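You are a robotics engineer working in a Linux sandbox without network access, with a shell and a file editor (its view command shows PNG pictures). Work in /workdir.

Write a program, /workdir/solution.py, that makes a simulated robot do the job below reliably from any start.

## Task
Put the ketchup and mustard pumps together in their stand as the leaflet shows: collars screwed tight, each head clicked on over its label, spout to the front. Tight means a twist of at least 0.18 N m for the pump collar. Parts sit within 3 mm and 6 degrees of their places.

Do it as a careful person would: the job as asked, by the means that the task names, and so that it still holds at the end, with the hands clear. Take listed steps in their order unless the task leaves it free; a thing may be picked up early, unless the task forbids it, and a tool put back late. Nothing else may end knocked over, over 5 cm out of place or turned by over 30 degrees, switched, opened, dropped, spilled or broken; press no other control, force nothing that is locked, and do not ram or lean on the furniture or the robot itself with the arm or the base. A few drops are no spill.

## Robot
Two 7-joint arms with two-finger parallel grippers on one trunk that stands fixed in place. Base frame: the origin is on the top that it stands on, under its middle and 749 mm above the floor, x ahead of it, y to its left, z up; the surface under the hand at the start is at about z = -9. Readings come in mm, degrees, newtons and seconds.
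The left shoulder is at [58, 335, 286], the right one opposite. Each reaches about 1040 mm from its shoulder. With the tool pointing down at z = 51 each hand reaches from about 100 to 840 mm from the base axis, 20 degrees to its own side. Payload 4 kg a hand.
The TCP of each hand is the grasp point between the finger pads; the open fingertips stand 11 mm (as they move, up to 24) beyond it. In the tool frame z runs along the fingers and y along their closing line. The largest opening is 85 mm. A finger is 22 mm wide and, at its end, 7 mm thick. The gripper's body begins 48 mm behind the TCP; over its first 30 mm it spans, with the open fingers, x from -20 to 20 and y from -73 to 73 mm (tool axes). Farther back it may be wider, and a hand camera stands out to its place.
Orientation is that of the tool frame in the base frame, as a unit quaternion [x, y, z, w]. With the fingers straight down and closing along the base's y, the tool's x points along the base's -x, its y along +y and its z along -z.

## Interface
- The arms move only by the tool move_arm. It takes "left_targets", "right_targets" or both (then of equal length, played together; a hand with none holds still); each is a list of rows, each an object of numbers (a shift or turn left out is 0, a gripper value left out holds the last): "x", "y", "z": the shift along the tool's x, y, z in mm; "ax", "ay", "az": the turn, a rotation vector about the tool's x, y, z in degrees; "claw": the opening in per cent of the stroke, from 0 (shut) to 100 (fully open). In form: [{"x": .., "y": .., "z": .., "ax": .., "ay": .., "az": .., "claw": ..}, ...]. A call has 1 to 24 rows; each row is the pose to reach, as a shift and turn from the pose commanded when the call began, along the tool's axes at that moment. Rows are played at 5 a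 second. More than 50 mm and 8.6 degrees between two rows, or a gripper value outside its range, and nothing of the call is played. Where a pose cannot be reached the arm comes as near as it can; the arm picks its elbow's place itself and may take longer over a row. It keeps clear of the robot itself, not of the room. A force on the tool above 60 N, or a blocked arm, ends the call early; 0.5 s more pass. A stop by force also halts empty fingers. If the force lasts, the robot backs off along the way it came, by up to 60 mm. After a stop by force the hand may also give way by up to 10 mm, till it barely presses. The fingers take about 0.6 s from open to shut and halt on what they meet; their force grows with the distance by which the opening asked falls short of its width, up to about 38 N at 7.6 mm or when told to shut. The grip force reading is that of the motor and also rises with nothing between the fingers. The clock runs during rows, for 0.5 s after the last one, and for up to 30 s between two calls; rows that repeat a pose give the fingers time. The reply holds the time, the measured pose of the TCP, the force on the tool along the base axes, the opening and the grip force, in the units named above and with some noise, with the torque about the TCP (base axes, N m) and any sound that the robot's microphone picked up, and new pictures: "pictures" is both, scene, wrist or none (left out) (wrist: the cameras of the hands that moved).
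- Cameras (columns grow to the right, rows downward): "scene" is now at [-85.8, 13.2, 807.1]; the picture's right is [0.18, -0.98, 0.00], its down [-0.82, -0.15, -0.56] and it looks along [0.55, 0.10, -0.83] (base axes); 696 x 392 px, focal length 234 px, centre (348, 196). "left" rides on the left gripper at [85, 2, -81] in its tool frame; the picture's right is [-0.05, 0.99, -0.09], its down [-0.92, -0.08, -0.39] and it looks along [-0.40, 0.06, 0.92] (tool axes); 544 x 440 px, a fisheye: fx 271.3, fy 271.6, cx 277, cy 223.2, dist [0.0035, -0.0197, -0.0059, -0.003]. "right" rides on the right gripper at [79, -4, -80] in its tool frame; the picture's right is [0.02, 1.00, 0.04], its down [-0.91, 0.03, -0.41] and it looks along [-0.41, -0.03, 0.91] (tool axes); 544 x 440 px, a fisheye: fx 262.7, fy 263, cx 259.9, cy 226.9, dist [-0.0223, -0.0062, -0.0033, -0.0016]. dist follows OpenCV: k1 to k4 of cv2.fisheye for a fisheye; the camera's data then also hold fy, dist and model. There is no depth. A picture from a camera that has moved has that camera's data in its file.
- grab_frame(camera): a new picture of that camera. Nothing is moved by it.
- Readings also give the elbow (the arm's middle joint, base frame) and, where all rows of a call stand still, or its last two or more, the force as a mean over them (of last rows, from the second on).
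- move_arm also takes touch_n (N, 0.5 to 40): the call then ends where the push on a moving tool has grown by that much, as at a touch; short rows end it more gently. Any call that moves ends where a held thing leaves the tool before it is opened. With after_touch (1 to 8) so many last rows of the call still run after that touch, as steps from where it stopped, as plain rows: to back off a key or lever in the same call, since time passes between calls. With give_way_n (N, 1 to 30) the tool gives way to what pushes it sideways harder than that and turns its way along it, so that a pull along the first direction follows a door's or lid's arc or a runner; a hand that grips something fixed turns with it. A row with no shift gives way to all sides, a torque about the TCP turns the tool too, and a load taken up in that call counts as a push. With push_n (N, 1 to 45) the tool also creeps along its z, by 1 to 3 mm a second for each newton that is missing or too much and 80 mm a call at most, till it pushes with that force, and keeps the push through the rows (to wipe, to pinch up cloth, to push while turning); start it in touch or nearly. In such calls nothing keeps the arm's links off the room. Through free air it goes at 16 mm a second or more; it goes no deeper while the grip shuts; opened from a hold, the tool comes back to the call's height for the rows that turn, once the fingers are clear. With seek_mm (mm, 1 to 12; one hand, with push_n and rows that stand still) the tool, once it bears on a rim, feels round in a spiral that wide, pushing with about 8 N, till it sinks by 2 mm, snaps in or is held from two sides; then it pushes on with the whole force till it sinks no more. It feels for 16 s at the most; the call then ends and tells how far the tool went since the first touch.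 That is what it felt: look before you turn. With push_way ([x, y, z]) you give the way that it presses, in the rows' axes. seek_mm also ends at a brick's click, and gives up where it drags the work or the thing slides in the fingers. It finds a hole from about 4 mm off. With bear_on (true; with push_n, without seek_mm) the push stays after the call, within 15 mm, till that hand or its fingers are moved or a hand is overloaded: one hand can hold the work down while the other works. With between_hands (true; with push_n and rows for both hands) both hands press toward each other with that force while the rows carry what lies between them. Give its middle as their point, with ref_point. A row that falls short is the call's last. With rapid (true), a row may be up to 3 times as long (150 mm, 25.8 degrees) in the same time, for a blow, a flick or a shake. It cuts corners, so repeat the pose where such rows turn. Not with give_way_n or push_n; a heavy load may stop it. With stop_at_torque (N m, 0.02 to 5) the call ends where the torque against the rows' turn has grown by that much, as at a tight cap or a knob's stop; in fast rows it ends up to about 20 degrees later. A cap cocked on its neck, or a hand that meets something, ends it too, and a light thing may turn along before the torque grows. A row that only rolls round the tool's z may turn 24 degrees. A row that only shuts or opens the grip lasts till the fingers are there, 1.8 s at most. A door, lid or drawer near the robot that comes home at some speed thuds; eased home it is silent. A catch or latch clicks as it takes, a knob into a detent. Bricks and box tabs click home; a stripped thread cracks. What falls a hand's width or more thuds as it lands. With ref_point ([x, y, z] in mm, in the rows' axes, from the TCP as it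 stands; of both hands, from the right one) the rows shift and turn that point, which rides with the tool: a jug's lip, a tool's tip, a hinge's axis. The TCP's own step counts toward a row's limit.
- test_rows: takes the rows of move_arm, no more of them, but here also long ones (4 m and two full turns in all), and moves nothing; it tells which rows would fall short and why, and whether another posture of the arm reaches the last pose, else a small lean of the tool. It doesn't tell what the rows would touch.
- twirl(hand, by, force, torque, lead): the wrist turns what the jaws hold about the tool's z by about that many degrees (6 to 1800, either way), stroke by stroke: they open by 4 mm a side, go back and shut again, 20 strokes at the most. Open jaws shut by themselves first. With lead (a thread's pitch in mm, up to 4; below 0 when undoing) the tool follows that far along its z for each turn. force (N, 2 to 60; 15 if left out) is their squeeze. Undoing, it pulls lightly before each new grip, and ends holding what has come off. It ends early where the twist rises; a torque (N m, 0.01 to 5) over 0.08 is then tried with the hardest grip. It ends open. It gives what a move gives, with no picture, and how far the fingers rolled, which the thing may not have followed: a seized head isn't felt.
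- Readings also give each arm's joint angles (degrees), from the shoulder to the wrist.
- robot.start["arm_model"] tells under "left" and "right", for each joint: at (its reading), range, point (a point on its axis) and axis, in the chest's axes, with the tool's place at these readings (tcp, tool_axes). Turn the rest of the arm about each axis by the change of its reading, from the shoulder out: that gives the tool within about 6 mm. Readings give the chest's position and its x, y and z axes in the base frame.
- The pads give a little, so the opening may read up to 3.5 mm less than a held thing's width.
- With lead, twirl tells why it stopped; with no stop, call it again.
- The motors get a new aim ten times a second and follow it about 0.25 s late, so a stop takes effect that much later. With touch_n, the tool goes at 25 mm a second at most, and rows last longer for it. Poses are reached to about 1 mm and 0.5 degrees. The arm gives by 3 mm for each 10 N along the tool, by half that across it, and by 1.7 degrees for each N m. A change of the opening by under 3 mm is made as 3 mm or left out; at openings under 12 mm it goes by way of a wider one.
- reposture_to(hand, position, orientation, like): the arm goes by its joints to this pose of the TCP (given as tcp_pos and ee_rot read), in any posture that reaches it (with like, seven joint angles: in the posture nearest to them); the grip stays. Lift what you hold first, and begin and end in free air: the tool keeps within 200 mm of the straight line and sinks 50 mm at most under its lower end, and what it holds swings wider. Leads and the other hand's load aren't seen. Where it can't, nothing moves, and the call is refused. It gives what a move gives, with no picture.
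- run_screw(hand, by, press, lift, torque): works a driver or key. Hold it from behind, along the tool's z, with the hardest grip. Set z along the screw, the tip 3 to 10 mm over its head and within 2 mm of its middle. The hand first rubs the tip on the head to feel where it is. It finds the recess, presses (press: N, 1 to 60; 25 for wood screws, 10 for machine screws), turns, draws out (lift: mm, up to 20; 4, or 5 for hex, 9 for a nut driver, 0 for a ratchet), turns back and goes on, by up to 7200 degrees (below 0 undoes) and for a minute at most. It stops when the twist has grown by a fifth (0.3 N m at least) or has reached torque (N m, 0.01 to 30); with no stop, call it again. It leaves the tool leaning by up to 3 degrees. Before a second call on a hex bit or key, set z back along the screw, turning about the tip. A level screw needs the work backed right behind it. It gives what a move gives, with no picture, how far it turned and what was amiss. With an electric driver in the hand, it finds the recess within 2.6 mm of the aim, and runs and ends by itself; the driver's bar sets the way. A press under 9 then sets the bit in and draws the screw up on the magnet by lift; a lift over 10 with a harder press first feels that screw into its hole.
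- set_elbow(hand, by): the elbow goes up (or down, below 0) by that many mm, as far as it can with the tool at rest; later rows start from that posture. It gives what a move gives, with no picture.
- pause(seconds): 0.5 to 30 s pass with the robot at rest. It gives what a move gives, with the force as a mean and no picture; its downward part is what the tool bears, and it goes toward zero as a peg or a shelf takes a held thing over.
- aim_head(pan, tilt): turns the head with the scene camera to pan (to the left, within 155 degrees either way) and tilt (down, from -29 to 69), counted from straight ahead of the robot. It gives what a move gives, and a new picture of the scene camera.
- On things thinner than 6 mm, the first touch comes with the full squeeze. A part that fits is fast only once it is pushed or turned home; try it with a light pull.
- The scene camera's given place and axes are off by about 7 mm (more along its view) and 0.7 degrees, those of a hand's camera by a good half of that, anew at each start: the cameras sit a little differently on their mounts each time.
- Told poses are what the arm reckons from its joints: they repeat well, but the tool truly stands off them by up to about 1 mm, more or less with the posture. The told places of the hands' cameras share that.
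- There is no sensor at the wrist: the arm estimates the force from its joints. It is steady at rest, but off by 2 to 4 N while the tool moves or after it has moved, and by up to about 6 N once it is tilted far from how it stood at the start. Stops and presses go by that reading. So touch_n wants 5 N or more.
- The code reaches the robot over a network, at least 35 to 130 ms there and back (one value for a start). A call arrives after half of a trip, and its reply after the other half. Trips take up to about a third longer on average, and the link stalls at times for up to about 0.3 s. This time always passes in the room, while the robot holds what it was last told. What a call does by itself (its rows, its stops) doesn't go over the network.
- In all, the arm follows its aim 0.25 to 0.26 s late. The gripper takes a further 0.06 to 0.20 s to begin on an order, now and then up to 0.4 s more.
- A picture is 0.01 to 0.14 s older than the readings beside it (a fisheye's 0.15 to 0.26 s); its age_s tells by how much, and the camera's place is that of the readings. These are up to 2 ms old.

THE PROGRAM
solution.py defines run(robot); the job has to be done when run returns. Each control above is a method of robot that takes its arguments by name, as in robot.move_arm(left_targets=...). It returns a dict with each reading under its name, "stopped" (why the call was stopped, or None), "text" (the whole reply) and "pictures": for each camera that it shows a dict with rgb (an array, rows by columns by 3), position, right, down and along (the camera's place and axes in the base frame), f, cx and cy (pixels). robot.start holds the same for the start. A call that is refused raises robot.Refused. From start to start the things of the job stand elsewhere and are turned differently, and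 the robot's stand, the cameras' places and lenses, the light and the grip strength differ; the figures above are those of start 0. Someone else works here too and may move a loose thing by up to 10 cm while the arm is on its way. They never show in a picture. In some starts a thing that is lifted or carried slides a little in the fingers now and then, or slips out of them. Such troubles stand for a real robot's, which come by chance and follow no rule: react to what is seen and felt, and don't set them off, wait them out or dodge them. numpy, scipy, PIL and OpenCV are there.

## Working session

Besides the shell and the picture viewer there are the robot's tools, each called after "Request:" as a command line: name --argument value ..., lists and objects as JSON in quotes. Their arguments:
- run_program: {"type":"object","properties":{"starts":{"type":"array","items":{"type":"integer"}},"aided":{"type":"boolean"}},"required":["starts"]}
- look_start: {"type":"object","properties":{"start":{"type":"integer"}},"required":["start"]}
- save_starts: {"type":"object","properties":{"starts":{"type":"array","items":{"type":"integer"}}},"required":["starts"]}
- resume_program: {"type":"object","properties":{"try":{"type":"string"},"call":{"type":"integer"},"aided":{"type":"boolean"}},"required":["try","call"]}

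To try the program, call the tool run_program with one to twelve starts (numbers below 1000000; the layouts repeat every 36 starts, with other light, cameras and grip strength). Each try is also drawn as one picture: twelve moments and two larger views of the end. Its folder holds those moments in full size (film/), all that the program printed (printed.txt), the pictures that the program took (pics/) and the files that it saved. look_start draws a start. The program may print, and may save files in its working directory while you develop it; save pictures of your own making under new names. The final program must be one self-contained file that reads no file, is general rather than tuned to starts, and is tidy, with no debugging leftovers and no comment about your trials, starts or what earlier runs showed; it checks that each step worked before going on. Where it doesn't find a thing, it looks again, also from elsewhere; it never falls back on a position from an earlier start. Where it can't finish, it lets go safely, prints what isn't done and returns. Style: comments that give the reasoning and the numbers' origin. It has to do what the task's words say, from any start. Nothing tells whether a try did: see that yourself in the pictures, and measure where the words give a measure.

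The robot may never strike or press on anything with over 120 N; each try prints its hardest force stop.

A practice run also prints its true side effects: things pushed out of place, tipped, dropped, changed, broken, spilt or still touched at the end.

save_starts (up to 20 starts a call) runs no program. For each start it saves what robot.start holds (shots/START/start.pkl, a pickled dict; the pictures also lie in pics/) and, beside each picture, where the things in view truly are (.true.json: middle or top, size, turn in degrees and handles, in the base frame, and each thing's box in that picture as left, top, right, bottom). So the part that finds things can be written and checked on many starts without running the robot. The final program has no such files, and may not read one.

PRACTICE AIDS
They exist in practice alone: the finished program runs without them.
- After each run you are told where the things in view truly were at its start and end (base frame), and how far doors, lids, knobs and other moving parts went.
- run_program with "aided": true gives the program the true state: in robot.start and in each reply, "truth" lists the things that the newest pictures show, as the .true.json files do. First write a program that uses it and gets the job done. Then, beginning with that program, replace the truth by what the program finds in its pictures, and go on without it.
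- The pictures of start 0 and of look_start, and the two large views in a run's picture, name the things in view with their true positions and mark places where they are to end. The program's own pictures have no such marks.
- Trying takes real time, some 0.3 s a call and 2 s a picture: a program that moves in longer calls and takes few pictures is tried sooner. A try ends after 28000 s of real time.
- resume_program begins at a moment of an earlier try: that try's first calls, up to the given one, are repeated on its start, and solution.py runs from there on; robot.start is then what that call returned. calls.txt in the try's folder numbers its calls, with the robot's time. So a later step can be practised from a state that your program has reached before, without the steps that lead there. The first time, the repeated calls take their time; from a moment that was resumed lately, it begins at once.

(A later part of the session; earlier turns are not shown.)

```bash
cd /workdir && cat src/35_find.py src/40_scene.py dev/log.py tools/build.sh
```

```text
# ---------------------------------------------------------------- finding things

def edge_field(picture):
    """Edge strength (0 to 1) times the cosine and the sine of twice the edge's angle, so that stray edges cancel."""
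    rows, columns = (cv2.Sobel(picture, -1, *order, scale=1 / 8).reshape(*picture.shape[:2], -1) for order in ((0, 1), (1, 0)))
    rr, cc, rc = (np.einsum("ijk,ijk->ij", a, b) for a, b in ((rows, rows), (columns, columns), (rows, columns)))
    return np.stack([rr - cc, 2 * rc]) / (rr + cc + 0.035 ** 2)


def unexplained(view, things):
    """The pixels of a view that show the room but none of the given things."""
    mask = (view.free_distance > 4).astype(np.uint8)
    for thing in things:
        for solid in thing.kind.solids:
            pixels = view.pixels(thing.outer(solid.rims))
            cv2.fillConvexPoly(mask, cv2.convexHull(np.rint(pixels).astype(np.int32)), 0)
    return cv2.erode(mask, np.ones((5, 5), np.uint8))


def merged_level(views, masks, grid, z, tone):
    """All views laid onto the level z. Only what truly is at that height agrees in tone and edges."""
    total, weight = np.zeros((3,) + grid.shape[:2], np.float32), np.full(grid.shape[:2], 0.15, np.float32)
    for view, mask in zip(views, masks):
        near = [np.flatnonzero(abs(line - middle) < 440) for line, middle in zip((grid[:, 0, 0], grid[0, :, 1]), view.camera.pos)]
        if min(map(len, near)) > 3:
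            window = np.s_[near[0][0]:near[0][-1], near[1][0]:near[1][-1]]
            points = lifted(grid[window], z)
            pixels = view.pixels(points).astype(np.float32)
            colours = view.colours(pixels)
            steepness = unit(view.camera.pos - points)[..., 2] ** 3     # steep views are sharper and less hidden
            share = cv2.remap(mask, pixels, None, cv2.INTER_NEAREST) * steepness.astype(np.float32)
            total[(..., *window)] += share * np.concatenate([tone(colours)[None], edge_field(colours)])
            weight[window] += share
    return total / weight


def section_kernels(thing, z, step):
    """What merged_level should show round a thing that stands at the origin: its tone within, not without, and its edges."""
    count = int((norm(thing.outer(thing.kind.skin)[:, :2]).max() + 8) / step)
    line = (np.arange(-count, count + 1, 0.5) - 0.25) * step
    inside = thing.distance(lifted(np.stack(np.meshgrid(line, line, indexing="ij"), -1), z)) < 0
    inside = cv2.resize(inside.astype(np.float32), None, fx=0.5, fy=0.5, interpolation=cv2.INTER_AREA)
    filled = ndimage.binary_fill_holes(inside > 0)
    band = ndimage.binary_dilation(filled, iterations=4) & ~ndimage.binary_dilation(filled)
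    edges = edge_field(0.05 * inside)
    return np.concatenate([(inside / inside.sum() - band / band.sum())[None], edges / np.hypot(*edges).sum()]).astype(np.float32)


def likely_places(sample, views, known, low, high, count):
    """Copies of the sample, which stands at the origin, at the places and turns that the views speak for most."""
    kind, step = sample.kind, 2.0 if sample.kind.radius < 50 else 3.0
    grid = np.stack(np.meshgrid(*(np.arange(a, b, step) for a, b in zip(low, high)), indexing="ij"), -1)
    masks = [unexplained(view, known) for view in views]
    heights = [sample.outer(UP * cut)[2] for cut in kind.cuts]
    levels = [merged_level(views, masks, grid, z, kind.tone) for z in heights]
    turned = [sample.at(Pose(rot=about_z(yaw)) @ sample.pose) for yaw in np.arange(0, kind.symmetry or 1, 6)]
    best, which = np.zeros(grid.shape[:2], np.float32), np.zeros(grid.shape[:2], int)
    for number, thing in enumerate(turned):
        tone, *edges = np.mean([[cv2.filter2D(field, -1, kernel) for field, kernel in zip(level, section_kernels(thing, z, step))]
                                for level, z in zip(levels, heights)], 0)
        score = np.maximum(tone + 0.15, 0) * (sum(edges) + 0.03)
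        which[score > best] = number
        best = np.maximum(best, score)
    found = []
    likely_places.map = best.copy()  # DEBUG
    while len(found) < count and best.max() > 0:
        cell = np.unravel_index(best.argmax(), best.shape)
        thing = turned[which[cell]]
        found.append(thing.at(thing.pose.shifted(lifted(grid[cell], 0))))
        found[-1].score = best[cell]  # DEBUG
        best[norm(grid - grid[cell]) < 8 + kind.radius / 2] = 0
    return found
# ---------------------------------------------------------------- what is known about the table

CREDIBLE = 0.62     # support from which a thing counts as found; look-alikes stay under about 0.55
STILL_THERE = 0.5
GONE = 0.3


class Scene:
    """The stand, the loose parts, the parts that are built in, and what else is in the way."""

    def __init__(self):
        self.stand = None
        self.pumps = {}     # for each kind of head: the parts built in over its label so far
        self.bays = {}      # for each kind of head: its bay's outline in the stand
        self.loose, self.sockets, self.leaflet = [], [], []

    @property
    def floor(self):
        return self.stand.pose.pos[2]

    @property
    def built(self):
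        return [part for parts in self.pumps.values() for part in parts]

    def things(self, *but):
        everything = [self.stand, *self.built, *self.loose, *self.sockets, *self.leaflet]
        return [thing for thing in everything if thing and thing not in but]

    def missing(self, kind):
        return PARTS[kind] - sum(thing.kind is kind for thing in self.things())

    def views_of(self, thing, views):
        """The six nearest views in which most of the thing is in the picture and hidden by nothing but what it sits in."""
        others = [other for other in self.things(thing) if other.distance(thing.outer(thing.kind.skin)).min() > 3]

        def is_clear(view):
            shown = view.shows(view.pixels(thing.edges(view.camera.pos, others)[0]))
            return shown.sum() > 0.6 * len(thing.edges(view.camera.pos, [])[0])

        near = [view for view in views if norm(view.camera.pos - thing.middle) < 600]
        return list(itertools.islice(filter(is_clear, sorted(near, key=lambda v: norm(v.camera.pos - thing.middle))), 6))

    def credible(self, guesses, views, rise=2.0, size=0):
        """Those guesses that hold up in two views or more and stand in no other thing, fitted, the best first."""
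        known, fits, found = self.things(), [], []
        for guess in guesses:
            showing = self.views_of(guess, views)
            if len(showing) >= 2:
                angle = (0, 1.5 * (guess.kind in HEADS), 3 * (guess.kind.symmetry > 0))
                fits.append(fit(guess, showing, known, (2, 2, rise), angle, size))
        note("credible", guesses and guesses[0].kind.name, [(t.pose.pos.round(), round(s, 2)) for t, s in fits if s > .5])  # DEBUG
        for thing, support in sorted(fits, key=lambda pair: -pair[1]):
            rivals = self.sockets if thing.kind.tone is TEAL else self.things(*self.sockets)
            if support > CREDIBLE and all(other.distance(thing.outer(thing.kind.skin)).min() > -2
                                          and norm(other.middle - thing.middle) > 15 for other in rivals + found):
                found.append(thing)
        return found

    def search(self, sample, views, count):
        eyes = np.array([view.camera.pos[:2] for view in views])
        return likely_places(sample, views, self.things(*self.sockets), eyes.min(0) - 250, eyes.max(0) + 250, count)

    def find_stand(self, views):
        """The stand gives the table's height (to begin with, that of the robot's own foot) and the things' size."""
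        for stand in self.credible(self.search(Thing(STAND, Pose(-5 * UP), 1), views, 4), views, rise=4, size=3):
            stand = fit(stand, self.views_of(stand, views), [], (1, 1, 2), (0, 0, 1), 1)[0]
            if self.read_labels(stand, views):
                return True
        return False

    def read_labels(self, stand, views):
        """Takes the stand over, with x to its front, if one long face clearly has a yellow and a red label."""
        label = np.stack(np.meshgrid(71, np.linspace(-36, 36, 13), np.linspace(16, 44, 6)), -1)[:, 0]
        readings = []
        for half_turn, bays in itertools.product((0, 180), (BAYS, BAYS[::-1])):
            turned = stand.at(stand.pose @ Pose(rot=about_z(half_turn)))
            facing = [view for view in views if turned.inner(view.camera.pos)[0] > 130]
            matches = []
            for head, bay in zip(HEADS, bays):
                pixels = [view.pixels(turned.outer(label + lifted(bay.at, 0))) for view in facing]
                matches.append(max([0] + [(head.tone(view.colours(spots)) * view.shows(spots)).mean()
                                          for view, spots in zip(facing, pixels)]))
            readings.append((np.prod(matches), turned, dict(zip(HEADS, bays))))
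        second, best = sorted(readings, key=lambda reading: reading[0])[-2:]
        note("labels", [round(r[0], 3) for r in readings], stand.scale)  # DEBUG
        if best[0] > 2 * second[0] + 0.03:
            _, self.stand, self.bays = best
            self.pumps = {head: [] for head in HEADS}
        return self.stand is not None

    def find_leaflet(self, points):
        """The leaflet is the one large sloping face with print on it. It is kept as a flight of steps that holds it."""
        points = points[(points[:, 2] > self.floor + 25) & (points[:, 2] < self.floor + 280)]
        dice, face = np.random.default_rng(0), points[:0]
        for a, b, c in points[dice.integers(len(points), size=(300, 3))] if len(points) else []:
            normal = unit(np.cross(b - a, c - a))
            on_it = points[(abs((points - a) @ normal) < 3) & (norm(points - (a + b + c) / 3) < 260)]
            if 0.25 < abs(normal[2]) < 0.7 and len(on_it) > len(face):
                face = on_it
        if len(face) < 30:
            return
        normal = np.linalg.svd(face - face.mean(0), full_matrices=False)[2][2]
        normal *= np.sign(normal[2])
        slope = norm(normal[:2]) / normal[2]
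        frame = Pose(face.mean(0), about_z(heading(normal))).at_height(self.floor)
        left, right = np.percentile(frame.inner(face)[:, 1], [99, 1])
        foot = frame @ Pose([(face[:, 2].mean() - self.floor) / slope, (left + right) / 2, 0])
        # It is up to 420 wide, 195 deep and 270 tall, with 25 blank at each side; what wasn't seen may lie at either end.
        width = 420 + max(370 - (left - right), 0)
        steps = [Prism(Outline(200 - z / slope, width, at=(-95 - z / slope / 2, 0)), z, z + 30) for z in range(0, 270, 30)]
        self.leaflet = [Thing(Kind("leaflet", steps), foot, 1)]

    def find_parts(self, views):
        """Looks for every part that isn't accounted for. A tray's floor is 4 mm up, and its peg lifts a head 6 more."""
        for kind in filter(self.missing, PARTS):
            pose = Pose((self.floor + 6) * UP, about_y(3)) if kind in HEADS else Pose((self.floor + 2) * UP)
            guesses = self.search(Thing(kind, pose, self.stand.scale), views, 10 if kind.radius < 15 else 5)
            self.loose += self.credible(guesses, views, rise=4 if kind in HEADS else 2)[:self.missing(kind)]

    def find_sockets(self, views):
        """The trays' sockets are in the way of the fingers. One with a part in it is hard to spot, so each part is tried."""
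        for guest, kind in SOCKETS.items():
            sample = Thing(kind, Pose((self.floor + 4) * UP), self.stand.scale)
            filled = [sample.at(Pose(part.pose.pos).at_height(self.floor + 4)) for part in self.loose if part.kind is guest]
            self.sockets += self.credible(self.search(sample, views, 8) + filled, views, rise=1)

    def move_stand(self, pose):
        move = pose @ self.stand.pose.inverse()
        for thing in [self.stand, *self.built]:
            thing.pose = move @ thing.pose

    def support(self, thing, views):
        """How well a thing still shows where it was, or None if the views can't tell."""
        clear = self.views_of(thing, views)
        return fit(thing, clear, self.things(thing), (1, 1, 0.5), (0, 0, 0.5))[1] if clear else None
import pickle,time,traceback
np.set_printoptions(suppress=True,precision=1,linewidth=250)
_F=None; _S=dict(truth=[],n=0,calls=[],job=None,pic=0)
def note(*a):
    if _F: print('   ',' '.join(' '.join(map(str,a)).replace('array','').replace('np.float64','').split()),file=_F,flush=True)
def compare(label,th):
    c=th.outer([37.5*(th.kind in HEADS),0,th.kind.height/2]); key=th.kind.name.split()
    T=[t for t in _S['truth'] or [] if t['name'].endswith(key[-1]) and key[0] in t['name'] and 'centre' in t]; s=''
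    if T:
        t=min(T,key=lambda t:norm(c-t['centre'])); s='err %s yaw %.1f tilt %.1f/%s'%(c-t['centre'],wrap(th.pose.yaw-t['yaw']+90,180)*(th.kind.symmetry>0),th.pose.tilt,t['tilt'])
    note(th.kind.name,label,s); _S.setdefault('fits',[]).append((_S['pic'],th.kind.name,label,th.pose.pos,th.pose.rot,th.scale))
class _Spy:
    def __init__(s,r): s._r=r; s.start=r.start; s.Refused=r.Refused
    def __getattr__(s,name):
        def f(**k):
            r=getattr(s._r,name)(**k); _S['n']+=1
            if name=='test_rows':
                if 'short' in r['text']: note(r['text'])
                return r
            side=k.get('hand') or ('left' if 'left_targets' in k else 'right')
            if r.get('pictures'): _S['truth']=r.get('truth'); _S['pic']=_S['n']
            _S['calls'].append((_S['n'],name,k,{a:({c:{x:y for x,y in p.items() if x!='rgb'} for c,p in b.items()} if a=='pictures' else b) for a,b in r.items()}))
            ex={a:b for a,b in r.items() if b is not None and not a.startswith(('left_','right_','chest','head pan','text','truth','pictures')) and a!='t'}
            print(_S['n'],r['t'],side[0],name[:4],len(k.get(side+'_targets',[])),{a:b for a,b in k.items() if 'targets' not in a and a not in('hand','position','like','orientation','push_way')} or '',r[side+'_tcp_pos'],'w',r[side+'_width'],'F',r[side+'_ft_force'],str(ex)[:150] if ex else '',file=_F,flush=True)
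            return r
        return f
_run=run; _init=Job.__init__
def _keep(self,robot): _init(self,robot); _S['job']=self
Job.__init__=_keep
def run(robot):
    global _F
    _F=open('log.txt','w')
    try: _run(_Spy(robot))
    except Exception as e: traceback.print_exc(file=_F); print('EXC',repr(e)[:200])
    finally:
        j=_S.pop('job'); _S['arms']={a.side:(a.camera_error.pos,a.camera_error.rot,a.white) for a in j.arms}; _F.flush()
        pickle.dump(_S,open('log.pkl','wb'))
#!/bin/bash
# build.sh [dev file ...]   (no args or 'final': final build without DEBUG lines)
cd /workdir; python3 - "$@" <<'P'
import glob,sys
t='\n\n'.join(open(f).read().strip('\n')+'\n' for f in sorted(glob.glob('src/*.py')))
open('sol.py','w').write(t+'\ndef note(*a): pass\ndef compare(*a): pass\n')
if sys.argv[1:]==['final']: open('solution.py','w').write(''.join(l for l in t.splitlines(True) if not l.rstrip().endswith('# DEBUG')))
elif sys.argv[1:]: open('solution.py','w').write(t+''.join('\n\n'+open(f).read() for f in sys.argv[1:]))
P
python3 -c "import sol,solution"
```

```bash
cd /workdir && grep -v '^[0-9]' runs/012_start5/log.txt | cut -c1-170 | head -190
```

```text
    credible stand [(([416., -77., -2.]), (1.07)), (([358., -27., -3.]), (0.52)), (([ 473., -128., -2.]), (0.55))]
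    labels [np.float32(0.613), np.float32(0.0), np.float32(0.006), np.float32(0.006)] 1.0099014008102103
    credible jar [(([203., 138., 1.]), (1.01)), (([ 681., -306., 2.]), (1.03))]
    credible lid [(([275., 68., 0.]), (1.0)), (([ 593., -238., 1.]), (0.95))]
    credible collar [(([ 750., -158., 1.]), (1.0)), (([362., 194., 0.]), (0.92))]
    credible barrel [(([ 482., -236., -2.]), (1.09)), (([179., 313., -2.]), (0.85))]
    credible mustard head [(([260., 215., 8.]), (0.89))]
    credible ketchup head [(([ 851., -241., -2.]), (1.12))]
    credible plunger [(([ 784., -187., 1.]), (0.97)), (([ 691., -225., 1.]), (0.94))]
    credible spring [(([314., 171., 0.]), (1.05)), (([ 75., 144., -3.]), (0.78))]
    credible tray socket [(([ 650., -162., 1.]), (1.17)), (([357., 123., 1.]), (1.01)), (([ 697., -202., 1.]), (0.51))]
    credible tray socket [(([ 700., -203., 1.]), (1.0)), (([403., 164., 2.]), (0.89)), (([ 525., -269., 0.]), (0.54)), (([ 690., -115., 2.]), (0.92))]
    credible tray socket [(([ 700., -203., 1.]), (1.08)), (([ 524., -269., -0.]), (0.54)), (([315., 171., 0.]), (0.67))]
    PLAN jar right mustard head cost 0.1 lean 0 width 58 open 72
    jar measure 1.02 moved [-0. -0.1 1. ] err [-0.6 -0.3 1.8] yaw -0.1 tilt 0.0/0
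    jar measure 1.02 moved [-0. -0. 0.] err [-0.6 -0.3 1.8] yaw -0.1 tilt 0.0/0
    jar measure 0.98 moved [ 0.2 -0. 0. ] err [-0.4 -0.3 1.8] yaw -0.2 tilt 0.0/0
    jar measure 0.97 moved [ 0.1 -0. 0. ] err [-0.3 -0.3 1.8] yaw -0.2 tilt 0.0/0
    jar held 0.82/0.81 foot moved [0. 0.1 0.2] err [-0.5 -0.4 1.2] yaw -0.2 tilt 0.1/0
    stand measure 1.05 moved [ 0.1 -0.5 0. ] err [-0.3 -0.9 1.5] yaw -0.3 tilt 0.0/0
    jar held 0.82/0.83 foot moved [ 0.1 0. -0.2] err [-0. -0.9 1.8] yaw -0.2 tilt 0.2/0
    stand measure 1.04 moved [ 0.4 -0. 0. ] err [ 0. -0.9 1.5] yaw -0.3 tilt 0.0/0
    set in jar (0, 0) short 1.2 let_go 0.0
    jar measure 0.88 moved [-0.1 0.3 1.1] err [-0.4 0.1 1.3] yaw -0.6 tilt 0.0/0
    PLAN jar right ketchup head cost 0.3 lean 0 width 58 open 72
    jar measure 1.07 moved [0.4 0. 0.4] err [-0.2 0.3 1.6] yaw -0.0 tilt 0.0/0
    jar measure 1.07 moved [0. 0. 0.] err [-0.2 0.3 1.6] yaw -0.0 tilt 0.0/0
    jar measure 0.96 moved [ 0.1 -0.2 0.2] err [-0.1 0.1 1.8] yaw -0.1 tilt 0.0/0
    jar measure 0.90 moved [ 0. -0.2 0. ] err [-0. -0.1 1.8] yaw -0.1 tilt 0.0/0
    jar held 0.84/0.84 foot moved [ 0.5 0.8 -0. ] err [-0.5 -0.9 1.3] yaw -0.1 tilt 0.4/0
    stand measure 0.94 moved [-0.4 0.1 0. ] err [-0.3 -0.8 1.5] yaw 0.0 tilt 0.0/0
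    jar held 0.87/0.87 foot moved [-0.3 -0.2 0.3] err [ 0.1 -1. 1.5] yaw -0.1 tilt 0.3/0
    stand measure 0.93 moved [0.2 0. 0. ] err [-0.1 -0.8 1.5] yaw 0.0 tilt 0.0/0
    set in jar (0, 0) short 1.4 let_go 0.0
    jar measure 0.95 moved [-0.3 0.9 1.4] err [-0.8 -0.4 1.6] yaw -0.4 tilt 0.0/0
    PLAN lid right ketchup head cost 0.1 lean 0 width 36 open 50
    lid measure 1.06 moved [-0.2 -0.2 -0.1] err [-0.4 -0.6 0.9] yaw 0.7 tilt 0.0/0
    lid measure 1.06 moved [-0. -0. 0.] err [-0.4 -0.6 0.9] yaw 0.7 tilt 0.0/0
    lid measure 1.02 moved [ 0.1 -0.1 0.3] err [-0.3 -0.7 1.2] yaw 0.6 tilt 0.0/0
    lid measure 0.98 moved [ 0. -0.1 0. ] err [-0.3 -0.8 1.2] yaw 0.5 tilt 0.0/0
    lid held 1.09/1.08 foot moved [-0.5 0.5 -0. ] err [-0.3 -0.2 0.9] yaw -0.3 tilt 0.2/0
    stand measure 1.01 moved [-0.5 0.2 0. ] err [-0.6 -0.5 1.5] yaw -0.2 tilt 0.0/0
    jar measure 1.01 moved [ 0.5 -0.4 0. ] err [-1. -0.7 0.2] yaw -0.3 tilt 0.0/0
    lid held 1.17/1.17 foot moved [ 0.4 0. -0.2] err [-0. -0.3 0.9] yaw -0.1 tilt 0.3/1
    stand measure 0.99 moved [0.1 0.1 0. ] err [-0.4 -0.5 1.5] yaw -0.1 tilt 0.0/0
    jar measure 0.80 moved [ 1.5 -0.2 0. ] err [ 0.7 -0.8 0.2] yaw 0.4 tilt 0.0/0
    set in lid (0, 0) short 0.6 let_go 0.0
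    lid measure 1.14 moved [ 0.1 -0.3 0.2] err [-0.2 -0.1 0.8] yaw 0.1 tilt 0.0/0
    PLAN lid left mustard head cost 0.1 lean 0 width 36 open 50
    lid measure 1.01 moved [-0.4 -0.5 -0. ] err [-0.4 -1.1 0.3] yaw 0.2 tilt 0.0/0
    lid measure 1.00 moved [-0. 0. 0.] err [-0.4 -1.1 0.3] yaw 0.2 tilt 0.0/0
    neighbour collar 0.69
    lid measure 0.92 moved [-0.2 0.5 0.5] err [-0.6 -0.6 0.8] yaw -0.3 tilt 0.0/0
    lid measure 0.93 moved [-0.1 0.2 0. ] err [-0.7 -0.4 0.8] yaw 0.0 tilt 0.0/0
    lid held 0.91/0.91 foot moved [-0.3 0.5 0.1] err [-0.6 -0.3 0.4] yaw -0.5 tilt 0.6/0
    stand measure 0.74 moved [ 0.1 -0.2 0. ] err [-0.4 -0.7 1.5] yaw 0.5 tilt 0.0/0
    jar measure 1.08 moved [0.5 0.2 0. ] err [-0.7 0.1 0.2] yaw -0.4 tilt 0.0/0
    lid held 0.84/0.84 foot moved [ 0.1 0.2 -0.2] err [-1.3 -0.1 -0.1] yaw -0.5 tilt 0.1/1
    stand measure 0.71 moved [0.6 0.1 0. ] err [ 0.2 -0.5 1.5] yaw -0.1 tilt 0.0/0
    jar measure 0.69 moved [-0.7 -0.7 0. ] err [-0.6 -0.1 0.2] yaw -0.4 tilt 0.0/0
    set in lid (0, 0) short -0.3 let_go 0.0
    lid measure 1.03 moved [-0.2 -0.2 -0.4] err [-0.8 -0.3 0.2] yaw -0.3 tilt 0.0/0
    PLAN barrel left mustard head cost 3.2 lean 24 width 33 open 47
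    barrel measure 0.76 moved [0.5 0. 0. ] err [ 0.4 -1.2 1.4] yaw 0.0 tilt 0.0/0
    barrel measure 0.76 moved [0. 0. 0.] err [ 0.4 -1.2 1.4] yaw 0.0 tilt 0.0/0
    barrel measure 0.75 moved [-0.1 0.3 -0.3] err [ 0.2 -0.9 1.1] yaw 0.0 tilt 0.0/0
    barrel measure 0.75 moved [0. 0.1 0. ] err [ 0.3 -0.8 1.1] yaw 0.0 tilt 0.0/0
    barrel held 1.08/1.11 foot moved [-0.5 -0.9 0.5] err [-1.1 -0.9 0.5] yaw 0.0 tilt 1.1/1
    stand measure 0.90 moved [-1.1 -0.3 0. ] err [-0.9 -0.8 1.5] yaw -0.4 tilt 0.0/0
    lid measure 1.06 moved [ 1.4 -0.1 0. ] err [-0.3 -0.5 0.6] yaw -0.3 tilt 0.0/0
    barrel held 1.07/1.07 foot moved [ 0.5 0.3 -0.1] err [-0.2 -0.5 0.6] yaw 0.0 tilt 0.3/1
    stand measure 0.92 moved [0.2 0.2 0. ] err [-0.7 -0.6 1.5] yaw -0.3 tilt 0.0/0
    lid measure 1.05 moved [ 0.3 -0.1 0. ] err [ 0.1 -0.4 0.6] yaw -0.3 tilt 0.0/0
    set in barrel (0, 0) short -0.0 let_go 3.9
    barrel measure 1.28 moved [0.9 0.6 1.4] err [ 1. -0.8 1.9] yaw 0.0 tilt 0.0/0
    PLAN barrel right ketchup head cost 0.0 lean 0 width 33 open 47
    barrel measure 1.01 moved [-0.2 0.2 -0. ] err [-0.4 0.5 1.4] yaw 0.0 tilt 0.0/0
    barrel measure 1.01 moved [ 0. -0. 0.] err [-0.4 0.5 1.4] yaw 0.0 tilt 0.0/0
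    barrel measure 1.00 moved [ 0.1 -0.4 0.4] err [-0.4 0.1 1.9] yaw 0.0 tilt 0.0/0
    barrel measure 0.98 moved [-0. -0.1 0. ] err [-0.4 0. 1.9] yaw 0.0 tilt 0.0/0
    barrel held 1.02/1.02 foot moved [-0.9 -0.1 0.3] err [0.4 0.1 1.8] yaw 0.0 tilt 0.8/1
    stand measure 0.96 moved [0.3 0.2 0. ] err [-0.5 -0.4 1.5] yaw -0.2 tilt 0.0/0
    lid measure 1.14 moved [0.3 0.2 0. ] err [0. 0.1 0.6] yaw 0.0 tilt 0.0/0
    barrel held 1.02/1.04 foot moved [-0.1 -0.4 -0.2] err [ 0.4 -0.4 1.6] yaw 0.0 tilt 0.4/0
    stand measure 1.00 moved [-0.2 -0. 0. ] err [-0.7 -0.5 1.5] yaw -0.1 tilt 0.0/0
    lid measure 1.12 moved [ 0.1 -0.2 0. ] err [-0. -0. 0.6] yaw 0.2 tilt 0.0/0
    set in barrel (0, 0) short 0.7 let_go 3.9
    barrel measure 1.27 moved [ 0.6 -0. 2.1] err [-0.4 -0.1 2.5] yaw 0.0 tilt 0.0/0
    PLAN spring left ketchup head cost 0.1 lean 0 width 18 open 32
    spring measure 1.09 moved [-0. 0.3 0. ] err [-0.1 -0.3 0. ] yaw -0.0 tilt 0.0/0
    spring measure 1.07 moved [-0. 0. 0.] err [-0.1 -0.3 0. ] yaw -0.0 tilt 0.0/0
    spring measure 1.17 moved [-0.4 0.2 0. ] err [-0.4 -0.1 0.1] yaw -0.0 tilt 0.0/0
    spring measure 1.15 moved [-0.1 0. 0. ] err [-0.5 -0.1 0.1] yaw -0.0 tilt 0.0/0
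    spring held 1.09/1.10 foot moved [-0.6 0.1 0.2] err [-0.7 0.3 -0.7] yaw -0.0 tilt 0.7/0
    stand measure 0.72 moved [ 1.3 -0.4 0. ] err [ 0.6 -0.8 1.5] yaw -0.1 tilt 0.0/0
    barrel measure 1.36 moved [-1.5 0.3 0. ] err [-0.7 -0.1 0.4] yaw 0.0 tilt 0.0/0
    spring held 1.25/1.28 foot moved [ 0.2 -0.2 0. ] err [-0.6 -0.3 -0. ] yaw -0.0 tilt 0.3/1
    stand measure 0.72 moved [-0.3 -0.1 0. ] err [ 0.3 -0.9 1.5] yaw 0.1 tilt 0.0/0
    barrel measure 1.53 moved [-0.2 -0.2 0. ] err [-1. -0.2 0.4] yaw 0.0 tilt 0.0/0
    set in spring (0, 0) short 0.4 let_go 73.0
    PLAN spring left mustard head cost 3.1 lean 24 width 18 open 32
    spring measure 0.86 moved [-1.1 0.4 -0. ] err [-1.1 -0.3 1. ] yaw 0.0 tilt 0.0/0
    spring measure 0.86 moved [-0.1 0. 0. ] err [-1.2 -0.2 1. ] yaw 0.0 tilt 0.0/0
    spring measure 0.92 moved [ 1.1 -0.4 -0.7] err [-0. -0.7 0.3] yaw 0.0 tilt 0.0/0
    spring measure 0.87 moved [ 0.1 -0.1 0. ] err [ 0.1 -0.7 0.3] yaw 0.0 tilt 0.0/0
    spring held 0.92/0.97 foot moved [-1.2 1.1 0.1] err [-1.3 0.6 0.6] yaw 0.0 tilt 0.4/1
    stand measure 0.92 moved [-1. 0.4 0. ] err [-0.7 -0.5 1.5] yaw 0.0 tilt 0.0/0
    barrel measure 1.33 moved [-1.3 0.2 0. ] err [-0.5 -0.7 0.4] yaw 0.0 tilt 0.0/0
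    spring held 0.74/0.91 foot moved [-1.7 -0.1 1.9] err [-1.8 1.4 -0.7] yaw 0.0 tilt 2.7/1
    stand measure 0.94 moved [0.1 0.5 0. ] err [-0.6 -0. 1.5] yaw -0.4 tilt 0.0/0
    barrel measure 1.31 moved [-0.2 -0.6 0. ] err [-0.3 -0.6 0.4] yaw 0.0 tilt 0.0/0
    set in spring (0, 0) short 40.7 let_go 72.3
    spring held 0.93/0.93 foot moved [ 0. -0.2 -0. ] err [-1.1 0.6 -1.5] yaw 0.0 tilt 0.4/2
    stand measure 0.94 moved [-0.2 0. 0. ] err [-0.9 0. 1.5] yaw -0.3 tilt 0.0/0
    barrel measure 1.38 moved [ 0.9 -0.8 0. ] err [-0.8 -0.4 0.4] yaw 0.0 tilt 0.0/0
    set in spring (0, 0) short -1.9 let_go 72.3
    PLAN plunger right mustard head cost 0.1 lean 0 width 12 open 26
    plunger measure 0.90 moved [ 0.1 -0.3 0. ] err [-1.1 -0.4 0.4] yaw 0.0 tilt 0.0/0
    plunger measure 0.90 moved [ 0. -0. 0.] err [-1.1 -0.4 0.4] yaw 0.0 tilt 0.0/0
    plunger measure 0.99 moved [ 0.2 0. -0. ] err [-0.9 -0.4 0.3] yaw 0.0 tilt 0.0/0
    plunger measure 1.02 moved [0.1 0. 0. ] err [-0.8 -0.4 0.3] yaw 0.0 tilt 0.0/0
    plunger held 0.93/0.95 foot moved [ 0.7 0.6 -0.1] err [-0.5 -0.3 0.5] yaw 0.0 tilt 0.5/0
    stand measure 1.15 moved [ 0.3 -0.6 0. ] err [-0.5 -0.5 1.5] yaw -0.2 tilt 0.0/0
    barrel measure 1.44 moved [ 0.5 -0.3 0. ] err [-0. -0.3 0.4] yaw 0.0 tilt 0.0/0
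    plunger held 0.95/0.97 foot moved [-0.5 -0.1 -0.2] err [-0.8 -0.2 0.2] yaw 0.0 tilt 0.1/0
    stand measure 1.08 moved [-0.2 -0.4 0. ] err [-0.8 -1. 1.5] yaw -0.2 tilt 0.0/0
    barrel measure 1.58 moved [-0. -0. 0.] err [-0.3 -0.7 0.4] yaw 0.0 tilt 0.0/0
    set in plunger (0, 0) short 0.7 let_go 0.0
    plunger measure 0.89 moved [-0.2 0.1 -0.4] err [-0.4 -0.5 -0.6] yaw 0.0 tilt 0.0/0
    PLAN plunger right ketchup head cost 1.1 lean -8 width 12 open 26
    plunger measure 0.95 moved [ 0.1 -0.1 0. ] err [-0.9 -0.2 0.7] yaw -0.0 tilt 0.0/0
    plunger measure 0.95 moved [ 0. -0. 0.] err [-0.9 -0.2 0.7] yaw -0.0 tilt 0.0/0
    plunger measure 0.96 moved [ 0.3 -0.2 0.1] err [-0.6 -0.4 0.7] yaw -0.0 tilt 0.0/0
    plunger measure 0.96 moved [ 0.1 -0. 0. ] err [-0.5 -0.4 0.7] yaw -0.0 tilt 0.0/0
    plunger held 0.84/0.84 foot moved [-0.1 0.4 -0.1] err [-0.1 -1. 0.4] yaw -0.0 tilt 0.2/0
    stand measure 0.90 moved [0.1 0.3 0. ] err [-0.7 -0.7 1.5] yaw -0.2 tilt 0.0/0
    barrel measure 1.44 moved [ 0.9 -0.3 0. ] err [-1.2 -0.6 0.4] yaw 0.0 tilt 0.0/0
    plunger held 0.92/0.92 foot moved [-0.4 0.3 -0.1] err [-0.2 -0.9 0.3] yaw -0.0 tilt 0.5/0
    stand measure 0.94 moved [-0. -0.1 0. ] err [-0.7 -0.8 1.5] yaw -0.2 tilt 0.0/0
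    barrel measure 1.60 moved [ 0. -0.1 0. ] err [-1.2 -0.8 0.4] yaw 0.0 tilt 0.0/0
    set in plunger (0, 0) short 0.3 let_go 0.0
    plunger measure 0.90 moved [-0.1 -0.3 -0. ] err [-0.3 -1.1 -0.2] yaw -0.0 tilt 0.0/0
    PLAN collar right ketchup head cost 0.3 lean 0 width 45 open 59
    collar measure 0.89 moved [ 0. -0.3 0.1] err [-0.6 -0.2 0.8] yaw -0.0 tilt 0.0/0
    collar measure 0.89 moved [ 0. -0. 0.] err [-0.6 -0.2 0.8] yaw -0.0 tilt 0.0/0
    collar measure 0.91 moved [ 0.3 -0.1 0.5] err [-0.3 -0.3 1.3] yaw -0.0 tilt 0.0/0
    collar measure 0.90 moved [ 0.1 -0.1 0. ] err [-0.3 -0.4 1.3] yaw -0.0 tilt 0.0/0
    collar held 0.94/0.95 foot moved [ 0.4 0.8 -0.1] err [-0.1 -0.8 1.4] yaw -0.0 tilt 0.7/0
    stand measure 0.98 moved [0. 0.1 0. ] err [-0.7 -0.6 1.5] yaw -0.2 tilt 0.0/0
    plunger measure 0.95 moved [-0.1 -0.2 0. ] err [-0.4 -1.1 -0.2] yaw -0.0 tilt 0.0/0
    collar held 0.92/0.92 foot moved [ 0.1 -0.1 -0. ] err [ 0.5 -0.4 1.5] yaw -0.0 tilt 0.0/0
    stand measure 1.00 moved [0.1 0.1 0. ] err [-0.5 -0.5 1.5] yaw -0.0 tilt 0.0/0
    plunger measure 0.84 moved [ 0.2 -0.1 0. ] err [ 0.1 -0.9 -0.2] yaw -0.0 tilt 0.0/0
    set in collar (0, 0) short 0.2 let_go 0.0
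    collar measure 1.04 moved [0.3 0.4 0.7] err [ 0.4 -0.5 1.6] yaw -0.0 tilt 0.0/0
    collar measure 0.94 moved [-1.9 0.5 1.2] err [-0.5 -1. 2. ] yaw 0.0 tilt 0.0/0
    PLAN collar left mustard head cost 0.3 lean 0 width 45 open 59
    collar measure 1.02 moved [ 0.1 0.1 -0. ] err [-0.6 -0.3 0. ] yaw -0.0 tilt 0.0/0
    collar measure 1.02 moved [0. 0. 0.] err [-0.6 -0.3 0. ] yaw -0.0 tilt 0.0/0
    collar measure 0.92 moved [-0. -0.4 0.5] err [-0.7 -0.8 0.6] yaw -0.0 tilt 0.0/0
    collar measure 0.86 moved [-0.1 -0.1 0. ] err [-0.8 -0.9 0.6] yaw -0.0 tilt 0.0/0
    neighbour mustard head 0.62
    collar held 0.91/0.93 foot moved [ 0.7 0.4 -0.1] err [-0.9 -0.5 0.1] yaw -0.0 tilt 0.5/0
    stand measure 0.86 moved [0.7 0.2 0. ] err [ 0.1 -0.2 1.5] yaw -0.4 tilt 0.0/0
    plunger measure 0.93 moved [-0.9 0. 0. ] err [-0.3 0.3 -0.2] yaw 0.0 tilt 0.0/0
    collar held 0.89/0.90 foot moved [ 0.3 -0.2 -0.4] err [-0.6 -0.8 0.6] yaw -0.0 tilt 0.2/0
    stand measure 0.87 moved [ 0.2 -0.4 0. ] err [ 0.3 -0.6 1.5] yaw -0.2 tilt 0.0/0
    plunger measure 0.81 moved [ 0.2 -0.1 0. ] err [-0. -0.2 -0.2] yaw 0.0 tilt 0.0/0
    set in collar (0, 0) short -0.3 let_go 0.0
    collar measure 0.85 moved [-1.1 0.4 -0.5] err [-0.1 -0.9 0.4] yaw -0.0 tilt 0.0/0
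    collar measure 0.87 moved [-0.6 1.2 0.9] err [-0.7 -0.6 1.8] yaw 0.0 tilt 0.0/0
    PLAN mustard head right mustard head cost 0.2 lean 0 width 35 open 49
    mustard head measure 1.13 moved [-0.2 -0.7 0.1] err [-0.2 -0.5 1.6] yaw 0.5 tilt 3.0/4
    mustard head measure 1.13 moved [-0. -0. 0.] err [-0.3 -0.5 1.6] yaw 0.4 tilt 3.0/4
    mustard head measure 1.03 moved [0.4 0.4 0.5] err [ 0.2 -0.1 2.8] yaw 0.4 tilt 2.0/4
    mustard head measure 0.95 moved [0. 0.1 0. ] err [ 0.2 -0. 2.8] yaw 0.4 tilt 2.0/4
    mustard head held 0.79/0.80 foot moved [-0.8 0.7 0.4] err [-0.3 -1. 2.7] yaw 0.8 tilt 0.3/2
    stand measure 0.96 moved [-0.9 -0.4 0. ] err [-0.7 -1.1 1.5] yaw -0.2 tilt 0.0/0
    plunger measure 0.14 moved [ 0.4 -0.1 0. ] err [ 0.4 -2.9 -0.2] yaw -0.0 tilt 0.0/0
Traceback (most recent call last):
  File "solution.py", line 1486, in run
    try: _run(_Spy(robot))
         ~~~~^^^^^^^^^^^^^
  File "solution.py", line 1451, in run
    Job(robot).do()
    ~~~~~~~~~~~~~^^
  File "solution.py", line 1446, in do
    self.build_in(self.choose(step, bays))
    ~~~~~~~~~~~~~^^^^^^^^^^^^^^^^^^^^^^^^^
  File "solution.py", line 1395, in build_in
```

```bash
cd /workdir && cat tools/data.py && for s in 1 5; do ls runs/012_start$s/pics | grep png | tail -2; done; tail -32 runs/012_start1/log.txt | cut -c1-200 | head -14
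```

```text
import sys,pickle,glob,time; sys.path.insert(0,'/workdir')
import sol; from sol import *
np.set_printoptions(suppress=True,precision=2,linewidth=200)
def mkview(e): return View(e['side'],e['pic'],Pose(e['pos'],e['rot']),e['w'])
def load(d):
    D=pickle.load(open(d+'/survey.pkl','rb'))
    return [mkview(e) for e in D['log']],D['truth']
def save(ims,cols,f='/workdir/m.png'):
    h=max(i.shape[0] for i in ims); w=max(i.shape[1] for i in ims)
    W=np.zeros((h*((len(ims)+cols-1)//cols),w*cols,3),np.uint8)
    for k,i in enumerate(ims):
        if i.ndim==2: i=np.dstack([i]*3)
        W[k//cols*h:k//cols*h+i.shape[0],k%cols*w:k%cols*w+i.shape[1]]=np.clip(i,0,255)
    cv2.imwrite(f,W[...,::-1])
def kindof(n):
    for k in ('jar','lid','barrel','spring','plunger','collar','stand','leaflet','tray'):
        if n.endswith(k): return k
    return 'ketchup head' if 'ketchup' in n else 'mustard head'
def loadc(d,close=False):
    import os
    D=pickle.load(open(d+'/survey.pkl','rb'))
    C=pickle.load(open('/workdir/calibs.pkl','rb'))
    v=[mkview(e) for e in D['log']]
    if d not in C:
        C[d]={s:(p.pos,p.rot) for s,p in calibrate(v,*matched_rays(v)).items()}; pickle.dump(C,open('/workdir/calibs.pkl','wb'))
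    if close: v+=[mkview(e) for e in D.get('close',[]) if 'other' not in e]
    for w in v: w.camera=w.told@Pose(*C[d][w.side])
    t=D['truth']
    S={'jar':(57,118,98),'stand':(196,143,59),'tray':(216,275,29),'barrel':(33,33,120)}
    a=np.array([(k['size'],S[kindof(k['name'])]) for k in t if kindof(k['name']) in S]); sc=(a[:,0]*a[:,1]).sum()/(a[:,1]**2).sum()
    return v,t,sc
def tpose(k,sc):
    kd=kindof(k['name']); R=about_z(k['yaw']-90)
    H=dict(jar=98,lid=26,barrel=120,spring=59,plunger=96,collar=26,stand=59,tray=29).get(kd,28)
    if 'head' in kd:
        R=R@about_y(k['tilt']); return Pose(np.array(k['centre'])-R@[37.5*sc,0,14*sc],R)
    return Pose(np.array(k['centre'])-[0,0,H*sc/2],R)
KINDS={k.name:k for k in (STAND,JAR,LID,BARREL,SPRING,PLUNGER,COLLAR,MUSTARD_HEAD,KETCHUP_HEAD)}
def world(d,close=False):
    v,t,sc=loadc(d,close)
    for s in('left','right'):
        W=[w for w in v if w.side==s]; g=white_of([w for w in W if w.tool.pos[2]>280])
        for w in W: w.white=g
    return v,[Thing(KINDS[kindof(k['name'])],tpose(k,sc),sc) for k in t if kindof(k['name']) in KINDS],t
def overlay(th,w,others=(),size=300,R=None,extra=()):
    p=w.pixels(th.edges(w.camera.pos,others)[0]); q=w.pixels(th.outer(th.kind.skin)); c=(q.min(0)+q.max(0))/2; R=R or int((q.max(0)-q.min(0)).max()/2+10)
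    k=size/(2*R); im=cv2.warpAffine(w.rgb,np.array([[k,0,size/2-k*c[0]],[0,k,size/2-k*c[1]]]),(size,size),flags=cv2.INTER_CUBIC)
    if th.kind.tone is DARK: im=(255*(im/255)**.6).astype(np.uint8)
    for x in p: cv2.circle(im,tuple(np.rint((x-c)*k+size/2).astype(int)),1,(0,255,0),-1)
    for e in extra:
        for x in w.pixels(e.edges(w.camera.pos,[o for o in [th,*others] if o is not e and o.kind is not e.kind])[0]): cv2.circle(im,tuple(np.rint((x-c)*k+size/2).astype(int)),1,(255,0,255),-1)
    return im
def seeing(th,v,n=6):
    V=[w for w in v if w.shows(w.pixels(th.outer(th.kind.skin[::5]))).mean()>.7]
    return sorted(V,key=lambda w:norm(w.camera.pos-th.middle))[:n]
634_right.png
645_right.png
636_right.png
647_right.png
588 819.1 r move 6 {'touch_n': 8} [757.2, -152.3, 33.4] w 60.5 F [-0.3, 0.3, 0.9] {"right joints allow a turn about the tool's z of": [110.0, -260.0]}
589 821.0 r move 2  [757.0, -152.2, 33.4] w 45.2 F [-0.3, 0.4, 0.8] {"right joints allow a turn about the tool's z of": [110.0, -260.0]}
591 822.8 r move 5  [756.9, -152.0, 64.8] w 45.2 F [-0.5, 0.5, -0.2] {"right joints allow a turn about the tool's z of": [110.0, -260.0]}
593 825.5 r move 9  [756.7, -150.5, 265.8] w 45.2 F [-0.9, 1.0, -0.3] {"right joints allow a turn about the tool's z of": [100.0, -250.0]}
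595 829.5 r move 16  [419.3, -1.9, 267.1] w 45.2 F [-0.1, 0.9, -0.6] {"right joints allow a turn about the tool's z of": [230.0, -230.0]}
596 830.3 r move 1 {'pictures': 'wrist'} [419.4, -2.0, 266.8] w 45.2 F [0.5, 0.8, -0.1] {"right joints allow a turn about the tool's z of": [230.0, -230.0]}
    collar held 1.04/1.05 foot moved [ 1. -0.2 -0.1] err [0.7 0.6 0.8] yaw -0.0 tilt 0.3/0
    stand measure 0.77 moved [ 1. -4.7 0. ] err [ 1.2 -2.8 -0.6] yaw -0.3 tilt 0.0/0
    plunger measure 0.14 moved [-0.2 -0.3 0. ] err [-5.7 3. -1. ] yaw -0.0 tilt 0.0/0
Traceback (most recent call last):
  File "solution.py", line 1486, in run
    try: _run(_Spy(robot))
         ~~~~^^^^^^^^^^^^^
  File "solution.py", line 1451, in run
```

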